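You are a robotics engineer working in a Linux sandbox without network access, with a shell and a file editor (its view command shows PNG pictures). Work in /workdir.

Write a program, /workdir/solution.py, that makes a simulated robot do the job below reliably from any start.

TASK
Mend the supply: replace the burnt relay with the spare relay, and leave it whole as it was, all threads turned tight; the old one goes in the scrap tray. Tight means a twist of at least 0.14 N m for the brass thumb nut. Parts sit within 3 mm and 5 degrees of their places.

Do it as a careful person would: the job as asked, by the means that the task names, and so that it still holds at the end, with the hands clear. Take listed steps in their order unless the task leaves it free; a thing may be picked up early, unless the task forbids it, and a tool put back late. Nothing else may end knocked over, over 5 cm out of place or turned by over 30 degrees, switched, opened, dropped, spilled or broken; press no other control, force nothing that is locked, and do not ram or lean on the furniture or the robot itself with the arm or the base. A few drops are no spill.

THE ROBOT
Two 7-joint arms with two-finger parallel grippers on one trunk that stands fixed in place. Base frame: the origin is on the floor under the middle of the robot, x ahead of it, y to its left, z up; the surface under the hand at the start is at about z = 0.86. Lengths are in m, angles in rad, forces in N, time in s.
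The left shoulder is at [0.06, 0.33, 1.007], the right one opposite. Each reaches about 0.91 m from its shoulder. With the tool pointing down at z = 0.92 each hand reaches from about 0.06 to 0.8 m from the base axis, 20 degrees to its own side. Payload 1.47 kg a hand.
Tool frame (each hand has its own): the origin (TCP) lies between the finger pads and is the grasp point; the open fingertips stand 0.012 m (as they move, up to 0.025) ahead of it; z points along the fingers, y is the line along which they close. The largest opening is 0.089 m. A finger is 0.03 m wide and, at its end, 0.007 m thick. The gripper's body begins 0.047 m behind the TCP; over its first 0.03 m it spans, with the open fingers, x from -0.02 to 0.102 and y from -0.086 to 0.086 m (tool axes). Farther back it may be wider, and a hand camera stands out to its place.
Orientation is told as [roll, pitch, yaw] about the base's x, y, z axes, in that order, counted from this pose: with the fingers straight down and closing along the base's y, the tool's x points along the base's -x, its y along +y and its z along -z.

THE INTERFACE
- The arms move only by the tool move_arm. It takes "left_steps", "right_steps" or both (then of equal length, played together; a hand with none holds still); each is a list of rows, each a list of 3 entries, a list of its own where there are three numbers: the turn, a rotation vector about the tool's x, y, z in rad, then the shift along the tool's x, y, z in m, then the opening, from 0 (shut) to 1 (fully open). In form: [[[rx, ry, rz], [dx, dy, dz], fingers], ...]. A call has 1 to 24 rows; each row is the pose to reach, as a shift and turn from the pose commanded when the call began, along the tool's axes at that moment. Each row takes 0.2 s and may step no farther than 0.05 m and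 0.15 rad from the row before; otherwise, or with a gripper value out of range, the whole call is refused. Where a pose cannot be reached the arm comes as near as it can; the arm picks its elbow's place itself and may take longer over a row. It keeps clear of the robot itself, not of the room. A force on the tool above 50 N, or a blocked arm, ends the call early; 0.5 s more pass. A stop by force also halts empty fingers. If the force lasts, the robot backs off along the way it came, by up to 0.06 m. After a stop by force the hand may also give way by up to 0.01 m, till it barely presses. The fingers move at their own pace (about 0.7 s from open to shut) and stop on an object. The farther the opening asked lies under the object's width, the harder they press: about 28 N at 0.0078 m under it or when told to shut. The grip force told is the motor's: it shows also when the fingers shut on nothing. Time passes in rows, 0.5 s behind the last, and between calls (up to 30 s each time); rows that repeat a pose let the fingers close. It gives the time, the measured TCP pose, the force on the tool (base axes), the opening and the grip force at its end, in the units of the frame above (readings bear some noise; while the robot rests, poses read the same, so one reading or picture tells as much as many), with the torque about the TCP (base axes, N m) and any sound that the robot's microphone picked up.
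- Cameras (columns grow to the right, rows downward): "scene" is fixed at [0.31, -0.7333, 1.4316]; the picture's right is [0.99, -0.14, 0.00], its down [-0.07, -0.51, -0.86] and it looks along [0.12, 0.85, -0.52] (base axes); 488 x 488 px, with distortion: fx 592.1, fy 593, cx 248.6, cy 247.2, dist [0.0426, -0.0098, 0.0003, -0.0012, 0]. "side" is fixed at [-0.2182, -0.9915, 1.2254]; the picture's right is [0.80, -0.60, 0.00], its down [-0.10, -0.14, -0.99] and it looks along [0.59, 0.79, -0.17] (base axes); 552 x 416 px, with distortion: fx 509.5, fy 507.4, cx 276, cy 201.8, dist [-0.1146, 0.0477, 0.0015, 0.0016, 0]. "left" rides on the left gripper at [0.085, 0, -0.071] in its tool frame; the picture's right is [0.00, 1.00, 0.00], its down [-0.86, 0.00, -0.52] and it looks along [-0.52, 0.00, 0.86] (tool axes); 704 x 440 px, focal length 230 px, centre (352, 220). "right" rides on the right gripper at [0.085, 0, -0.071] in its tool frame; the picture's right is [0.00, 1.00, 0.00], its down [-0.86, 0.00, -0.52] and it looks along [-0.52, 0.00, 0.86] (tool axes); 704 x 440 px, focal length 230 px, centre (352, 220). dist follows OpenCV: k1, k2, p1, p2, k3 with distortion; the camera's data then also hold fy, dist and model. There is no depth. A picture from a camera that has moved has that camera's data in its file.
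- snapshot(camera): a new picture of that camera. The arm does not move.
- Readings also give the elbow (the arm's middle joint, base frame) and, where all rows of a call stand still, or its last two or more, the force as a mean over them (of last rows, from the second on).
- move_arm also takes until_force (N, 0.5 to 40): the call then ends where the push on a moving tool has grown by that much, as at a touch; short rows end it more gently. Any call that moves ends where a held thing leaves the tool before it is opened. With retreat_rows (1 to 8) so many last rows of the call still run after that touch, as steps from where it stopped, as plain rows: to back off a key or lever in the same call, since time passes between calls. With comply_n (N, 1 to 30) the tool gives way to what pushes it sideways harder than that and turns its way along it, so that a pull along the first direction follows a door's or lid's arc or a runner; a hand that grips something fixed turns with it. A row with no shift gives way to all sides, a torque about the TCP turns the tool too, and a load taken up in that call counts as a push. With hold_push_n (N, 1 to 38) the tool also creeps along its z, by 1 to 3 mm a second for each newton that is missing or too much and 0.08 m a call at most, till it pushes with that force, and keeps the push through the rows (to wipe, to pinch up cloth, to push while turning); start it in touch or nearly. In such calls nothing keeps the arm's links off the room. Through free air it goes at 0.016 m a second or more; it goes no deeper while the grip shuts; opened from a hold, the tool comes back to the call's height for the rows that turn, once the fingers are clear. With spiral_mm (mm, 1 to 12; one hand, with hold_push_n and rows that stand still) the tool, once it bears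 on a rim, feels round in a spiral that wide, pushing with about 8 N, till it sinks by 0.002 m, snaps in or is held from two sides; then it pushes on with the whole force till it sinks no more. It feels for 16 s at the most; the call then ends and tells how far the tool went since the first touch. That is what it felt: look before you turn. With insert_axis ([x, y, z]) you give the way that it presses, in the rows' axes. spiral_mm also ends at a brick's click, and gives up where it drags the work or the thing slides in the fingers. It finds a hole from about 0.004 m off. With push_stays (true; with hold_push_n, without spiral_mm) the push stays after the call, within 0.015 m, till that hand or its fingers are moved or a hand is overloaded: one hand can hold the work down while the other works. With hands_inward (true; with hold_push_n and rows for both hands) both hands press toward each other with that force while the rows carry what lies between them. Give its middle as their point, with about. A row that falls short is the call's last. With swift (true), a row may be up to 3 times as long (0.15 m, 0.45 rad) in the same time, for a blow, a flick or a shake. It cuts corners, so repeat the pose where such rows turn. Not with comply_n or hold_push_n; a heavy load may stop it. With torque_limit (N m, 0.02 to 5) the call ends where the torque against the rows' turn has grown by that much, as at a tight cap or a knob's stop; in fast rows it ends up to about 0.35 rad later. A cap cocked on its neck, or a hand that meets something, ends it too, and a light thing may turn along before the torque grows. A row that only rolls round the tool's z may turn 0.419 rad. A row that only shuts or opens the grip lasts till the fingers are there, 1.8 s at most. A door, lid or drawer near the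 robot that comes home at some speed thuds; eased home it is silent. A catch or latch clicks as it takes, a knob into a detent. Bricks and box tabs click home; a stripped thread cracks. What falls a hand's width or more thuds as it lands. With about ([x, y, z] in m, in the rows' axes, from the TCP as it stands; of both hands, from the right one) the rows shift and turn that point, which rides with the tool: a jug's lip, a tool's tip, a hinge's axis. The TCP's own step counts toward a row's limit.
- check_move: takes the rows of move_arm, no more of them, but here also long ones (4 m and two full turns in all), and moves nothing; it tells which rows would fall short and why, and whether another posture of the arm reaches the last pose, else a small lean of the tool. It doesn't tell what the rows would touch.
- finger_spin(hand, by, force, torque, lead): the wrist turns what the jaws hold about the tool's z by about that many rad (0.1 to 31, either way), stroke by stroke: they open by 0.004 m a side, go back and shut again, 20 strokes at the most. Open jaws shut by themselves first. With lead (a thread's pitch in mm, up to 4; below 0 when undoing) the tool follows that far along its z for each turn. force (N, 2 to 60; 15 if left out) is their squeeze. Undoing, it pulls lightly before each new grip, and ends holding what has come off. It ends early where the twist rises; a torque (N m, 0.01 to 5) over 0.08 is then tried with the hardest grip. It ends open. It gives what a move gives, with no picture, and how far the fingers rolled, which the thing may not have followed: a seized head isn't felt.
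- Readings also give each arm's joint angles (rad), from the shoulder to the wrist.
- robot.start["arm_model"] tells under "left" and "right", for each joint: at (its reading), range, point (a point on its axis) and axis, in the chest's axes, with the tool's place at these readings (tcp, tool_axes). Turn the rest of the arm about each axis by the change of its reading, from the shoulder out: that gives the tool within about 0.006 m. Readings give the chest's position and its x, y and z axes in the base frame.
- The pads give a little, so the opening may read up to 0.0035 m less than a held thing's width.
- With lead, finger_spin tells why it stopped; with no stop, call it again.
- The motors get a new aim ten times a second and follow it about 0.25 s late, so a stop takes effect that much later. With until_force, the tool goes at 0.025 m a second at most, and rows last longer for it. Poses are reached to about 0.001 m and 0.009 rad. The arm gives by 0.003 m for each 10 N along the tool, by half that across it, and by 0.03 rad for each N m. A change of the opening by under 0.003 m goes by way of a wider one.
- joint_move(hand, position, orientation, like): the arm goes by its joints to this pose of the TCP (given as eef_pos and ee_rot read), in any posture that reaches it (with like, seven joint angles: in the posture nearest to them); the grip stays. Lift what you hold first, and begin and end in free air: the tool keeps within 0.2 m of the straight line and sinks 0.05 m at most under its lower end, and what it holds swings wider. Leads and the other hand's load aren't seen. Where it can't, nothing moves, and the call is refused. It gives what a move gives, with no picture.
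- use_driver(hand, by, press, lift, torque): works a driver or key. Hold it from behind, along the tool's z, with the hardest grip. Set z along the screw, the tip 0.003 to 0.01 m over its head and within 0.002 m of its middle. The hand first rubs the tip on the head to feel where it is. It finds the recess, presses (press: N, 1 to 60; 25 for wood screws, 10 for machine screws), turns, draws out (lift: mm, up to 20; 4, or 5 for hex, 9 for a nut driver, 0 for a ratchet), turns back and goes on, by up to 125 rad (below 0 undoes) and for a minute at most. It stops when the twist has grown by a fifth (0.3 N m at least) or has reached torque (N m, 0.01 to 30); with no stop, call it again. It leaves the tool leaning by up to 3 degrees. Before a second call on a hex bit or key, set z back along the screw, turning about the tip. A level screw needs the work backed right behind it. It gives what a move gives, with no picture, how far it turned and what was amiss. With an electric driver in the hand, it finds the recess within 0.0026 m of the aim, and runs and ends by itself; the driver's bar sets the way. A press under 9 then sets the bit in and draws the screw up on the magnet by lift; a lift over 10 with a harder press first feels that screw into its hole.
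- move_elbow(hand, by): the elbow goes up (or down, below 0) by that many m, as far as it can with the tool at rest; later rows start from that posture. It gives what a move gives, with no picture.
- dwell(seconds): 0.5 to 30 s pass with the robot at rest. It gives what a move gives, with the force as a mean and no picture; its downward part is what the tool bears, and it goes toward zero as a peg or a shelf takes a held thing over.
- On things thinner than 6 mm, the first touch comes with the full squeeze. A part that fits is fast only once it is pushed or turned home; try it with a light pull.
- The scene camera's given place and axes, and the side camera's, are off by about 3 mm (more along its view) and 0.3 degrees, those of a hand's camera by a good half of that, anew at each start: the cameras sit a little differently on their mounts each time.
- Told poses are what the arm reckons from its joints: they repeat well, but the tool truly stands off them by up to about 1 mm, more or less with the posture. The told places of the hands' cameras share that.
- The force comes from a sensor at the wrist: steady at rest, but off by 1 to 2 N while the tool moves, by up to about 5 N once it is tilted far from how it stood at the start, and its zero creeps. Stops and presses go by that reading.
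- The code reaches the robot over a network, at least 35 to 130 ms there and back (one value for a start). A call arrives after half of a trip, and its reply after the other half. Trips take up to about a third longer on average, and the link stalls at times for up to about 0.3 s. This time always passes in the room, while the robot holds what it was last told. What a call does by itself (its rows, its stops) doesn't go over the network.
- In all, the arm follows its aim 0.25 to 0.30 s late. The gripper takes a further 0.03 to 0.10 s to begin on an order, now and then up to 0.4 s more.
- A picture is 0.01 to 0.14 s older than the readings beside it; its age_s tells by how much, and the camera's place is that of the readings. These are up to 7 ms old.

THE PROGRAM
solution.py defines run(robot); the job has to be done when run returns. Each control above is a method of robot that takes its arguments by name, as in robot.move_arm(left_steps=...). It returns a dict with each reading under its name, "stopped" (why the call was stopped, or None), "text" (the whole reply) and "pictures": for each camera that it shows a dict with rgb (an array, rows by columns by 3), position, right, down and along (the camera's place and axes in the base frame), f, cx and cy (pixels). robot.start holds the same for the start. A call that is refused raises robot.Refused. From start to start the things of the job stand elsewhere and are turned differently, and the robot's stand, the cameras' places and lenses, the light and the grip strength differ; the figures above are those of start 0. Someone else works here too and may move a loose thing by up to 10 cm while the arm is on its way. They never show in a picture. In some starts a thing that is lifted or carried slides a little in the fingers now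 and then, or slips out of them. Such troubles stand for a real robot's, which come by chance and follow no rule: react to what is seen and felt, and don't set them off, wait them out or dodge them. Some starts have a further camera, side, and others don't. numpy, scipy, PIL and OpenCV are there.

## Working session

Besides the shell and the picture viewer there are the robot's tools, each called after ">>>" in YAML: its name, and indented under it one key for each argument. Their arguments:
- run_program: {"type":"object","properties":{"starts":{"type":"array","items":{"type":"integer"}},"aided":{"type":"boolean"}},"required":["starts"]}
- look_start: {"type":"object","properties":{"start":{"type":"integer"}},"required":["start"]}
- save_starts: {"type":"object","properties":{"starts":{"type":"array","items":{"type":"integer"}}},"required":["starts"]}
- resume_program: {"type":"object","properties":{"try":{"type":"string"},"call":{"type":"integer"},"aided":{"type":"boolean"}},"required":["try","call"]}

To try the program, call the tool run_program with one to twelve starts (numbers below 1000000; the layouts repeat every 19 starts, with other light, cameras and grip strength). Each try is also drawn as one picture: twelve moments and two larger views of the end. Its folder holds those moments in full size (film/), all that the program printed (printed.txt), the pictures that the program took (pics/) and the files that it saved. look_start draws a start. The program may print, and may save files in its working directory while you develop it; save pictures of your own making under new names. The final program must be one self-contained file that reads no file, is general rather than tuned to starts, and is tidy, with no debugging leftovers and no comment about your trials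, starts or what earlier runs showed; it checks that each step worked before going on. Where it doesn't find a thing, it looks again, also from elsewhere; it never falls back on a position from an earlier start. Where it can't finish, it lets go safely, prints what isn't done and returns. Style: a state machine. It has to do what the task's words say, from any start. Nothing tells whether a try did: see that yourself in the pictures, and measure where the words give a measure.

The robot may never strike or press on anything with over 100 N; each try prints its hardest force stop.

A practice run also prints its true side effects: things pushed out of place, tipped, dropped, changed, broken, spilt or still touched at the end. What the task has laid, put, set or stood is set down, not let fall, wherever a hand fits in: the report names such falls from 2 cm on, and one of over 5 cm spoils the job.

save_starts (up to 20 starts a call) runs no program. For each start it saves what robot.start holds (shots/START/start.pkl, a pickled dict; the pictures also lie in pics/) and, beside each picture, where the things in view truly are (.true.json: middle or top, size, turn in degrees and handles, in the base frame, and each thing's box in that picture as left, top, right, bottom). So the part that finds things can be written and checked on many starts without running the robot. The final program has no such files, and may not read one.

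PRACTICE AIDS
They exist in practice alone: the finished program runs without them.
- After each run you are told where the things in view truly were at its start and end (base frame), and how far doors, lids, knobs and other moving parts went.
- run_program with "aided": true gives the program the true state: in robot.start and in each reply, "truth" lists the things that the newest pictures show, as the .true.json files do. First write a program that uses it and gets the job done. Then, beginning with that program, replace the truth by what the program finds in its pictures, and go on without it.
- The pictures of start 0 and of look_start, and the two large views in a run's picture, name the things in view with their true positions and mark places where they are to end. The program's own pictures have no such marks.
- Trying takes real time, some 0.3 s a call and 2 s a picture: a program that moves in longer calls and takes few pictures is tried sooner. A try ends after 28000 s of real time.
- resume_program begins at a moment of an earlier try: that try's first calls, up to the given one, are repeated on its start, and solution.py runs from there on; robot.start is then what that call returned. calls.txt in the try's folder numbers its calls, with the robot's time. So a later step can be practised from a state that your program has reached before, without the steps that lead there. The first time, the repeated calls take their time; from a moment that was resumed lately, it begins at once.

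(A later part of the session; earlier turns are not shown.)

```bash
cd /workdir; cat > dev/lg.sh <<'E'
#!/bin/bash
# lg.sh run from to
sed -n "$2,$3p" /workdir/runs/$1/log.txt | sed -e 's/stopped in row \([0-9]*\) ([a-z]* hand): the force on the tool changed.*/touch row \1/' -e "s/'bench suppl': [^)]*)[^)]*)\], //" -e "s/ M=\[[-0-9.]*, [-0-9.]*, / Mz=[/" -e "s/'//g" -e 's/ el=.*//' | cut -c1-${4:-230}
E
chmod +x dev/lg.sh; grep -n "===" runs/018_start3/log.txt; n=$(grep -n "=== PLUG_SPARE" runs/018_start3/log.txt | head -1 | cut -d: -f1); dev/lg.sh 018_start3 $n $((n+85)) 330
```

```text
1:=== SURVEY t=0 call 0
23:=== UNDO_NUT t=30.6 call 19
64:=== PARK_NUT t=108.5 call 59
78:=== UNDO_NUT t=127.7 call 69
136:=== PARK_NUT t=230.0 call 129
150:=== LIFT_COVER t=244.3 call 139
169:=== PARK_COVER t=266.1 call 156
185:=== PULL_RELAY t=284.9 call 168
211:=== SCRAP_RELAY t=321.2 call 191
227:=== PLUG_SPARE t=342.1 call 205
257:=== PLUG_SPARE t=377.8 call 230
303:=== PLUG_SPARE t=450.3 call 274
349:=== PLUG_SPARE t=526.4 call 318
389:=== PLUG_SPARE t=591.1 call 355
435:=== PLUG_SPARE t=663.4 call 399
481:=== PLUG_SPARE t=740.1 call 443
=== PLUG_SPARE t=342.1 call 205
    grasp spare relay right [0.0000 0.0000 0.0470 yaw -0.00 tilt 0.00]
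  206 t=344.8 joint l {} p=[0.497, 0.3026, 1.0902] r=[-0.002, 0.002, 2.365] F=[0.1, 0.1, 0.2] Mz=[0.0] w=0.042 g=0.1
  207 t=347.4 joint l {} p=[0.4483, 0.3211, 1.1799] r=[0.001, 0.003, -2.316] F=[-0.2, 0.1, 0.3] Mz=[0.0] w=0.042 g=0.0
  208 t=349.9 joint l {} p=[0.3996, 0.3397, 1.2698] r=[0.004, 0.0, -0.711] F=[-0.3, 0.0, 0.3] Mz=[0.0] w=0.042 g=0.1
  209 t=350.9 move_ r {n: 1, rz: 0.0, d: [0.0, 0.0, 0.0], o: 42.0} p=[0.4, -0.3398, 1.2701] r=[0.0, 0.0, 0.71] F=[0.3, 0.3, 0.1] Mz=[0.0] w=0.0423 g=0.1
  210 t=352.1 joint r {} p=[0.4703, -0.2782, 1.1799] r=[0.0, 0.002, 0.892] F=[0.3, 0.0, -0.2] Mz=[-0.01] w=0.0423 g=0.0
  211 t=354.0 joint r {} p=[0.539, -0.2174, 1.0907] r=[0.0, 0.0, 1.021] F=[0.0, 0.4, -0.1] Mz=[0.0] w=0.0423 g=0.1
  212 t=355.2 joint r {} p=[0.6093, -0.1556, 0.9997] r=[0.002, 0.007, 1.12] F=[0.3, -0.1, -0.3] Mz=[0.02] w=0.0423 g=0.1
  214 t=356.2 SNAP#24 right truth {spare relay: [([0.607, -0.161, 0.881], 65.0, 0)], brass thumb: [([0.457, 0.159, 0.866], 59.0, 0), ([0.47, -0.125, 0.866], -31.0, 0)], scrap tray: [([0.549, 0.28, 0.875], -90.0, 0)], burnt relay: [([0.546, 0.285, 0.885], 45.0, 0)], orange deso: [([0.885, -0.484, 0.874], -82.0, 0)]}
    near THE_SPARE from [0.6094 -0.1554 0.8600 yaw 64.30 tilt 0.00] -> [0.6074 -0.1622 0.8600 yaw 64.98 tilt 0.00] s=1.00 n=56 d=0.21
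  215 t=358.1 move_ r {n: 1, rz: -0.014, d: [5.7, -1.1, -0.0], o: 42.0} p=[0.6079, -0.1608, 1.0003] r=[0.002, -0.002, 1.138] F=[-0.1, 0.0, -0.1] Mz=[0.0] w=0.0423 g=0.2
  216 t=360.5 move_ r {until_force: 6.0, n: 9, rz: 0.004, d: [1.6, -0.2, 43.3], o: 42.0} p=[0.6074, -0.1627, 0.9565] r=[0.0, 0.002, 1.134] F=[0.2, 0.2, 0.0] Mz=[-0.01] w=0.0423 g=0.0
  218 t=361.6 SNAP#25 right truth {spare relay: [([0.607, -0.161, 0.881], 65.0, 0)], brass thumb: [([0.457, 0.159, 0.866], 59.0, 0), ([0.47, -0.125, 0.866], -31.0, 0)], scrap tray: [([0.549, 0.28, 0.875], -90.0, 0)], burnt relay: [([0.546, 0.285, 0.885], 45.0, 0)], orange deso: [([0.885, -0.484, 0.874], -82.0, 0)]}
    near THE_SPARE from [0.6074 -0.1622 0.8600 yaw 64.98 tilt 0.00] -> [0.6075 -0.1616 0.8600 yaw 64.94 tilt 0.00] s=0.92 n=56 d=0.22
  219 t=364.3 move_ r {until_force: 6.0, n: 9, rz: 0.001, d: [-1.2, 0.2, 44.7], o: 42.0} p=[0.6076, -0.1623, 0.912] r=[0.0, 0.002, 1.134] F=[0.1, 0.1, 0.4] Mz=[0.0] w=0.0423 g=0.1
  220 t=365.2 move_ r {n: 1, rz: 0.001, d: [-0.6, 0.4, 1.0], o: 42.0} p=[0.608, -0.1612, 0.9111] r=[0.0, 0.002, 1.134] F=[0.3, 0.1, 0.1] Mz=[0.0] w=0.0423 g=0.1
  221 t=366.0 move_ r {n: 1, rz: 0.001, d: [0.6, 0.3, 2.1], o: 42.0} p=[0.6072, -0.1606, 0.9092] r=[0.0, 0.002, 1.134] F=[0.1, 0.3, -0.2] Mz=[0.01] w=0.0423 g=0.0
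  222 t=366.8 move_ r {n: 1, rz: 0.001, d: [0.8, -0.7, 2.2], o: 42.0} p=[0.6079, -0.1623, 0.9068] r=[0.0, 0.002, 1.134] F=[0.5, 0.3, 0.3] Mz=[0.0] w=0.0423 g=0.0
  223 t=367.6 move_ r {n: 1, rz: 0.001, d: [-0.4, 0.6, -0.2], o: 42.0} p=[0.6076, -0.162, 0.9068] r=[0.0, -0.007, 1.135] F=[0.4, 0.1, -0.2] Mz=[0.0] w=0.0423 g=0.1
  224 t=368.9 move_ r {n: 1, rz: 0.0, d: [0.0, 0.0, 0.0], o: 0.0} p=[0.6076, -0.162, 0.9067] r=[0.0, -0.007, 1.131] F=[0.2, 0.3, -0.1] Mz=[0.01] w=0.0281 g=27.9
  225 t=370.3 move_ r {n: 4, rz: -0.0, d: [-0.7, 0.0, -93.3], o: 0.0} p=[0.6062, -0.1619, 1.0] r=[0.0, -0.007, 1.131] F=[0.3, 0.0, -0.7] Mz=[-0.01] w=0.0281 g=28.0
  226 t=372.9 joint r {} p=[0.5988, -0.0635, 1.01] r=[-0.001, 0.0, 2.978] F=[0.3, 0.2, -0.2] Mz=[0.0] w=0.0281 g=28.1
  227 t=375.5 joint r {} p=[0.5909, 0.0343, 1.0204] r=[0.002, -0.007, -1.48] F=[0.4, 0.2, -0.4] Mz=[0.0] w=0.0281 g=28.3
  229 t=376.6 SNAP#26 right truth {spare relay: [([0.591, 0.035, 0.991], -85.0, 0)], brass thumb: [([0.457, 0.159, 0.866], 59.0, 0), ([0.47, -0.125, 0.866], -31.0, 0)], scrap tray: [([0.549, 0.28, 0.875], -90.0, 0)], burnt relay: [([0.546, 0.285, 0.885], 45.0, 0)]}
    near THE_CASE from [0.5909 0.0336 0.8597 yaw 95.37 tilt 0.08] -> [0.5923 0.0321 0.8595 yaw 95.18 tilt 0.15] s=0.98 n=133 d=0.08
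    near THE_SPARE from [0.5912 0.0337 0.9735 yaw -84.77 tilt 0.00] -> [0.5911 0.0354 0.9723 yaw -84.77 tilt 0.14] s=0.62 n=24 d=0.23
    load True in tool [0.0017 0.0004 0.0479 yaw -0.15 tilt 0.51]
  230 t=377.8 move_ r {n: 2, rz: 0.001, d: [-39.2, 0.9, 20.5], o: 0.0} p=[0.5942, -0.005, 0.9994] r=[0.0, -0.007, -1.482] F=[0.2, 0.2, 0.1] Mz=[-0.01] w=0.0136 g=2.8
PLUG_SPARE: the spare relay slipped out of the fingers.
=== PLUG_SPARE t=377.8 call 230
    grasp spare relay right [0.0000 0.0000 0.0470 yaw -0.00 tilt 0.00]
  231 t=379.1 move_ r {n: 1, rz: 0.0, d: [0.0, 0.0, 0.0], o: 42.0} p=[0.5952, -0.0056, 0.9997] r=[0.0, -0.007, -1.482] F=[-0.1, 0.5, 0.1] Mz=[-0.01] w=0.0423 g=0.1
  232 t=379.9 move_ r {n: 1, rz: -0.003, d: [2.0, -0.5, -0.3], o: 42.0} p=[0.5951, -0.0034, 1.0007] r=[0.005, 0.0, -1.482] F=[0.2, 0.6, -0.5] Mz=[0.0] w=0.0423 g=0.1
  234 t=381.0 SNAP#27 right truth {spare relay: [([0.594, 0.002, 0.901], -85.0, 0)], brass thumb: [([0.457, 0.159, 0.866], 59.0, 0), ([0.47, -0.125, 0.866], -31.0, 0)], scrap tray: [([0.549, 0.28, 0.875], -90.0, 0)], burnt relay: [([0.546, 0.285, 0.885], 45.0, 0)]}
    near THE_SPARE from [0.5944 -0.0036 0.9515 yaw -84.77 tilt 0.14] -> NONE
  235 t=381.0 SNAP#28 scene truth {spare relay: [([0.594, 0.002, 0.901], -85.0, 0)], brass thumb: [([0.457, 0.159, 0.866], 59.0, 0), ([0.47, -0.125, 0.866], -31.0, 0)], scrap tray: [([0.549, 0.28, 0.875], -90.0, 0)], burnt relay: [([0.546, 0.285, 0.885], 45.0, 0)]}
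  236 t=384.2 joint r {} p=[0.5897, -0.0063, 1.1001] r=[0.004, -0.004, -0.195] F=[-0.1, 0.2, -0.1] Mz=[-0.01] w=0.0423 g=0.1
  238 t=385.3 SNAP#29 right truth {spare relay: [([0.594, 0.002, 0.901], -85.0, 0)], brass thumb: [([0.457, 0.159, 0.866], 59.0, 0), ([0.47, -0.125, 0.866], -31.0, 0)], scrap tray: [([0.549, 0.28, 0.875], -90.0, 0)], burnt relay: [([0.546, 0.285, 0.885], 45.0, 0)]}
  239 t=392.0 joint r {} p=[0.5894, -0.0061, 1.0992] r=[0.0, 0.002, 1.29] F=[0.4, 0.3, -0.3] Mz=[-0.01] w=0.0423 g=0.1
  241 t=393.1 SNAP#30 right truth {spare relay: [([0.594, 0.002, 0.901], -85.0, 0)], brass thumb: [([0.457, 0.159, 0.866], 59.0, 0), ([0.47, -0.125, 0.866], -31.0, 0)], scrap tray: [([0.549, 0.28, 0.875], -90.0, 0)], burnt relay: [([0.546, 0.285, 0.885], 45.0, 0)]}
    search spare relay -> [0.5982 0.0078 0.8600 yaw 98.21 tilt 0.00]
    grasp spare relay right [0.0000 0.0000 0.0470 yaw 180.00 tilt 0.00]
  242 t=394.5 move_ r {n: 1, rz: 0.0, d: [0.0, 0.0, 0.0], o: 42.0} p=[0.5894, -0.006, 1.0994] r=[-0.002, 0.002, 1.29] F=[0.1, 0.0, 0.0] Mz=[0.0] w=0.0423 g=0.1
  243 t=399.2 joint r {} p=[0.5979, 0.0077, 0.9998] r=[0.0, -0.004, -1.429] F=[0.3, 0.3, -0.1] Mz=[0.0] w=0.0423 g=0.0
  245 t=400.3 SNAP#31 right truth {spare relay: [([0.594, 0.002, 0.901], -85.0, 0)], brass thumb: [([0.457, 0.159, 0.866], 59.0, 0), ([0.47, -0.125, 0.866], -31.0, 0)], scrap tray: [([0.549, 0.28, 0.875], -90.0, 0)], burnt relay: [([0.546, 0.285, 0.885], 45.0, 0)]}
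    near THE_SPARE from [0.5982 0.0078 0.8600 yaw 98.21 tilt 0.00] -> NONE
  246 t=400.3 SNAP#32 scene truth {spare relay: [([0.594, 0.002, 0.901], -85.0, 0)], brass thumb: [([0.457, 0.159, 0.866], 59.0, 0), ([0.47, -0.125, 0.866], -31.0, 0)], scrap tray: [([0.549, 0.28, 0.875], -90.0, 0)], burnt relay: [([0.546, 0.285, 0.885], 45.0, 0)]}
  247 t=403.1 joint r {} p=[0.5868, 0.0, 1.1005] r=[-0.004, 0.0, -0.178] F=[-0.2, 0.4, 0.0] Mz=[0.0] w=0.0423 g=0.0
  249 t=404.2 SNAP#33 right truth {spare relay: [([0.594, 0.002, 0.901], -85.0, 0)], brass thumb: [([0.457, 0.159, 0.866], 59.0, 0), ([0.47, -0.125, 0.866], -31.0, 0)], scrap tray: [([0.549, 0.28, 0.875], -90.0, 0)], burnt relay: [([0.546, 0.285, 0.885], 45.0, 0)]}
  250 t=410.9 joint r {} p=[0.586, 0.0008, 1.0996] r=[0.0, 0.004, 1.307] F=[0.0, 0.0, 0.1] Mz=[0.0] w=0.0423 g=0.1
  252 t=412.0 SNAP#34 right truth {spare relay: [([0.594, 0.002, 0.901], -85.0, 0)], brass thumb: [([0.457, 0.159, 0.866], 59.0, 0), ([0.47, -0.125, 0.866], -31.0, 0)], scrap tray: [([0.549, 0.28, 0.875], -90.0, 0)], burnt relay: [([0.546, 0.285, 0.885], 45.0, 0)]}
    search spare relay -> [0.5986 0.0074 0.8600 yaw 97.01 tilt 0.00]
    grasp spare relay right [0.0000 0.0000 0.0470 yaw 180.00 tilt 0.00]
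  253 t=413.5 move_ r {n: 1, rz: 0.0, d: [0.0, 0.0, 0.0], o: 42.0} p=[0.5861, 0.0007, 1.0996] r=[0.0, 0.004, 1.307] F=[0.3, 0.1, 0.2] Mz=[0.0] w=0.0423 g=0.1
  254 t=418.2 joint r {} p=[0.5983, 0.0079, 1.0001] r=[0.0, -0.003, -1.451] F=[0.1, 0.4, 0.1] Mz=[-0.01] w=0.0423 g=0.0
  256 t=419.3 SNAP#35 right truth {spare relay: [([0.594, 0.002, 0.901], -85.0, 0)], brass thumb: [([0.457, 0.159, 0.866], 59.0, 0), ([0.47, -0.125, 0.866], -31.0, 0)], scrap tray: [([0.549, 0.28, 0.875], -90.0, 0)], burnt relay: [([0.546, 0.285, 0.885], 45.0, 0)]}
    near THE_SPARE from [0.5986 0.0074 0.8600 yaw 97.01 tilt 0.00] -> NONE
  257 t=419.3 SNAP#36 scene truth {spare relay: [([0.594, 0.002, 0.901], -85.0, 0)], brass thumb: [([0.457, 0.159, 0.866], 59.0, 0), ([0.47, -0.125, 0.866], -31.0, 0)], scrap tray: [([0.549, 0.28, 0.875], -90.0, 0)], burnt relay: [([0.546, 0.285, 0.885], 45.0, 0)]}
  258 t=422.2 joint r {} p=[0.5869, 0.0004, 1.0999] r=[0.0, -0.002, -0.178] F=[0.3, 0.0, 0.0] Mz=[-0.01] w=0.0423 g=0.1
  260 t=423.3 SNAP#37 right truth {spare relay: [([0.594, 0.002, 0.901], -85.0, 0)], brass thumb: [([0.457, 0.159, 0.866], 59.0, 0), ([0.47, -0.125, 0.866], -31.0, 0)], scrap tray: [([0.549, 0.28, 0.875], -90.0, 0)], burnt relay: [([0.546, 0.285, 0.885], 45.0, 0)]}
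  261 t=430.0 joint r {} p=[0.5869, 0.0002, 1.1002] r=[-0.002, 0.002, 1.3] F=[0.2, 0.2, -0.3] Mz=[0.01] w=0.0423 g=0.0
  263 t=431.1 SNAP#38 right truth {spare relay: [([0.594, 0.002, 0.901], -85.0, 0)], brass thumb: [([0.457, 0.159, 0.866], 59.0, 0), ([0.47, -0.125, 0.866], -31.0, 0)], scrap tray: [([0.549, 0.28, 0.875], -90.0, 0)], burnt relay: [([0.546, 0.285, 0.885], 45.0, 0)]}
    search spare relay -> [0.5985 0.0074 0.8600 yaw 96.85 tilt 0.00]
    grasp spare relay right [0.0000 0.0000 0.0470 yaw 180.00 tilt 0.00]
  264 t=432.7 move_ r {n: 1, rz: 0.0, d: [0.0, 0.0, 0.0], o: 42.0} p=[0.5869, 0.0001, 1.1001] r=[-0.002, 0.002, 1.3] F=[0.2, 0.3, -0.1] Mz=[0.01] w=0.0423 g=0.0
  265 t=437.4 joint r {} p=[0.5987, 0.0074, 1.0] r=[0.002, -0.003, -1.452] F=[0.3, 0.0, -0.1] Mz=[0.0] w=0.0423 g=0.1
  267 t=438.5 SNAP#39 right truth {spare relay: [([0.594, 0.002, 0.901], -85.0, 0)], brass thumb: [([0.457, 0.159, 0.866], 59.0, 0), ([0.47, -0.125, 0.866], -31.0, 0)], scrap tray: [([0.549, 0.28, 0.875], -90.0, 0)], burnt relay: [([0.546, 0.285, 0.885], 45.0, 0)]}
    near THE_SPARE from [0.5985 0.0074 0.8600 yaw 96.85 tilt 0.00] -> NONE
  268 t=438.5 SNAP#40 scene truth {spare relay: [([0.594, 0.002, 0.901], -85.0, 0)], brass thumb: [([0.457, 0.159, 0.866], 59.0, 0), ([0.47, -0.125, 0.866], -31.0, 0)], scrap tray: [([0.549, 0.28, 0.875], -90.0, 0)], burnt relay: [([0.546, 0.285, 0.885], 45.0, 0)]}
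  269 t=441.5 joint r {} p=[0.586, 0.0001, 1.0996] r=[0.002, -0.004, -0.182] F=[0.2, 0.1, -0.2] Mz=[0.0] w=0.0423 g=0.1
  271 t=442.6 SNAP#41 right truth {spare relay: [([0.594, 0.002, 0.901], -85.0, 0)], brass thumb: [([0.457, 0.159, 0.866], 59.0, 0), ([0.47, -0.125, 0.866], -31.0, 0)], scrap tray: [([0.549, 0.28, 0.875], -90.0, 0)], burnt relay: [([0.546, 0.285, 0.885], 45.0, 0)]}
  272 t=449.3 joint r {} p=[0.5868, 0.0003, 1.1] r=[-0.002, 0.0, 1.302] F=[0.2, -0.1, -0.1] Mz=[0.0] w=0.0423 g=0.1
  274 t=450.3 SNAP#42 right truth {spare relay: [([0.594, 0.002, 0.901], -85.0, 0)], brass thumb: [([0.457, 0.159, 0.866], 59.0, 0), ([0.47, -0.125, 0.866], -31.0, 0)], scrap tray: [([0.549, 0.28, 0.875], -90.0, 0)], burnt relay: [([0.546, 0.285, 0.885], 45.0, 0)]}
    search spare relay -> [0.5987 0.0077 0.8600 yaw 96.82 tilt 0.00]
PLUG_SPARE: the spare relay does not stay in one place.
=== PLUG_SPARE t=450.3 call 274
    grasp spare relay right [0.0000 0.0000 0.0470 yaw 180.00 tilt 0.00]
  275 t=451.8 move_ r {n: 1, rz: 0.0, d: [0.0, 0.0, 0.0], o: 42.0} p=[0.5869, 0.0004, 1.1] r=[-0.002, -0.002, 1.304] F=[0.1, 0.4, -0.1] Mz=[0.0] w=0.0423 g=0.0
  276 t=456.6 joint r {} p=[0.5982, 0.0077, 1.0002] r=[-0.002, -0.001, -1.451] F=[0.1, 0.0, -0.1] Mz=[0.0] w=0.0423 g=0.1
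  278 t=457.6 SNAP#43 right truth {spare relay: [([0.594, 0.002, 0.901], -85.0, 0)], brass thumb: [([0.457, 0.159, 0.866], 59.0, 0), ([0.47, -0.125, 0.866], -31.0, 0)], scrap tray: [([0.549, 0.28, 0.875], -90.0, 0)], burnt relay: [([0.546, 0.285, 0.885], 45.0, 0)]}
    near THE_SPARE from [0.5987 0.0077 0.8600 yaw 96.82 tilt 0.00] -> NONE
  279 t=457.6 SNAP#44 scene truth {spare relay: [([0.594, 0.002, 0.901], -85.0, 0)], brass thumb: [([0.457, 0.159, 0.866], 59.0, 0), ([0.47, -0.125, 0.866], -31.0, 0)], scrap tray: [([0.549, 0.28, 0.875], -90.0, 0)], burnt relay: [([0.546, 0.285, 0.885], 45.0, 0)]}
  280 t=460.6 joint r {} p=[0.5874, 0.0006, 1.1002] r=[0.005, 0.002, -0.183] F=[0.2, 0.3, 0.1] Mz=[-0.01] w=0.0423 g=0.0
  282 t=461.6 SNAP#45 right truth {spare relay: [([0.594, 0.002, 0.901], -85.0, 0)], brass thumb: [([0.457, 0.159, 0.866], 59.0, 0), ([0.47, -0.125, 0.866], -31.0, 0)], scrap tray: [([0.549, 0.28, 0.875], -90.0, 0)], burnt relay: [([0.546, 0.285, 0.885], 45.0, 0)]}
  283 t=468.3 joint r {} p=[0.587, 0.0007, 1.1002] r=[-0.002, 0.003, 1.297] F=[0.2, 0.2, -0.4] Mz=[0.0] w=0.0423 g=0.0
```

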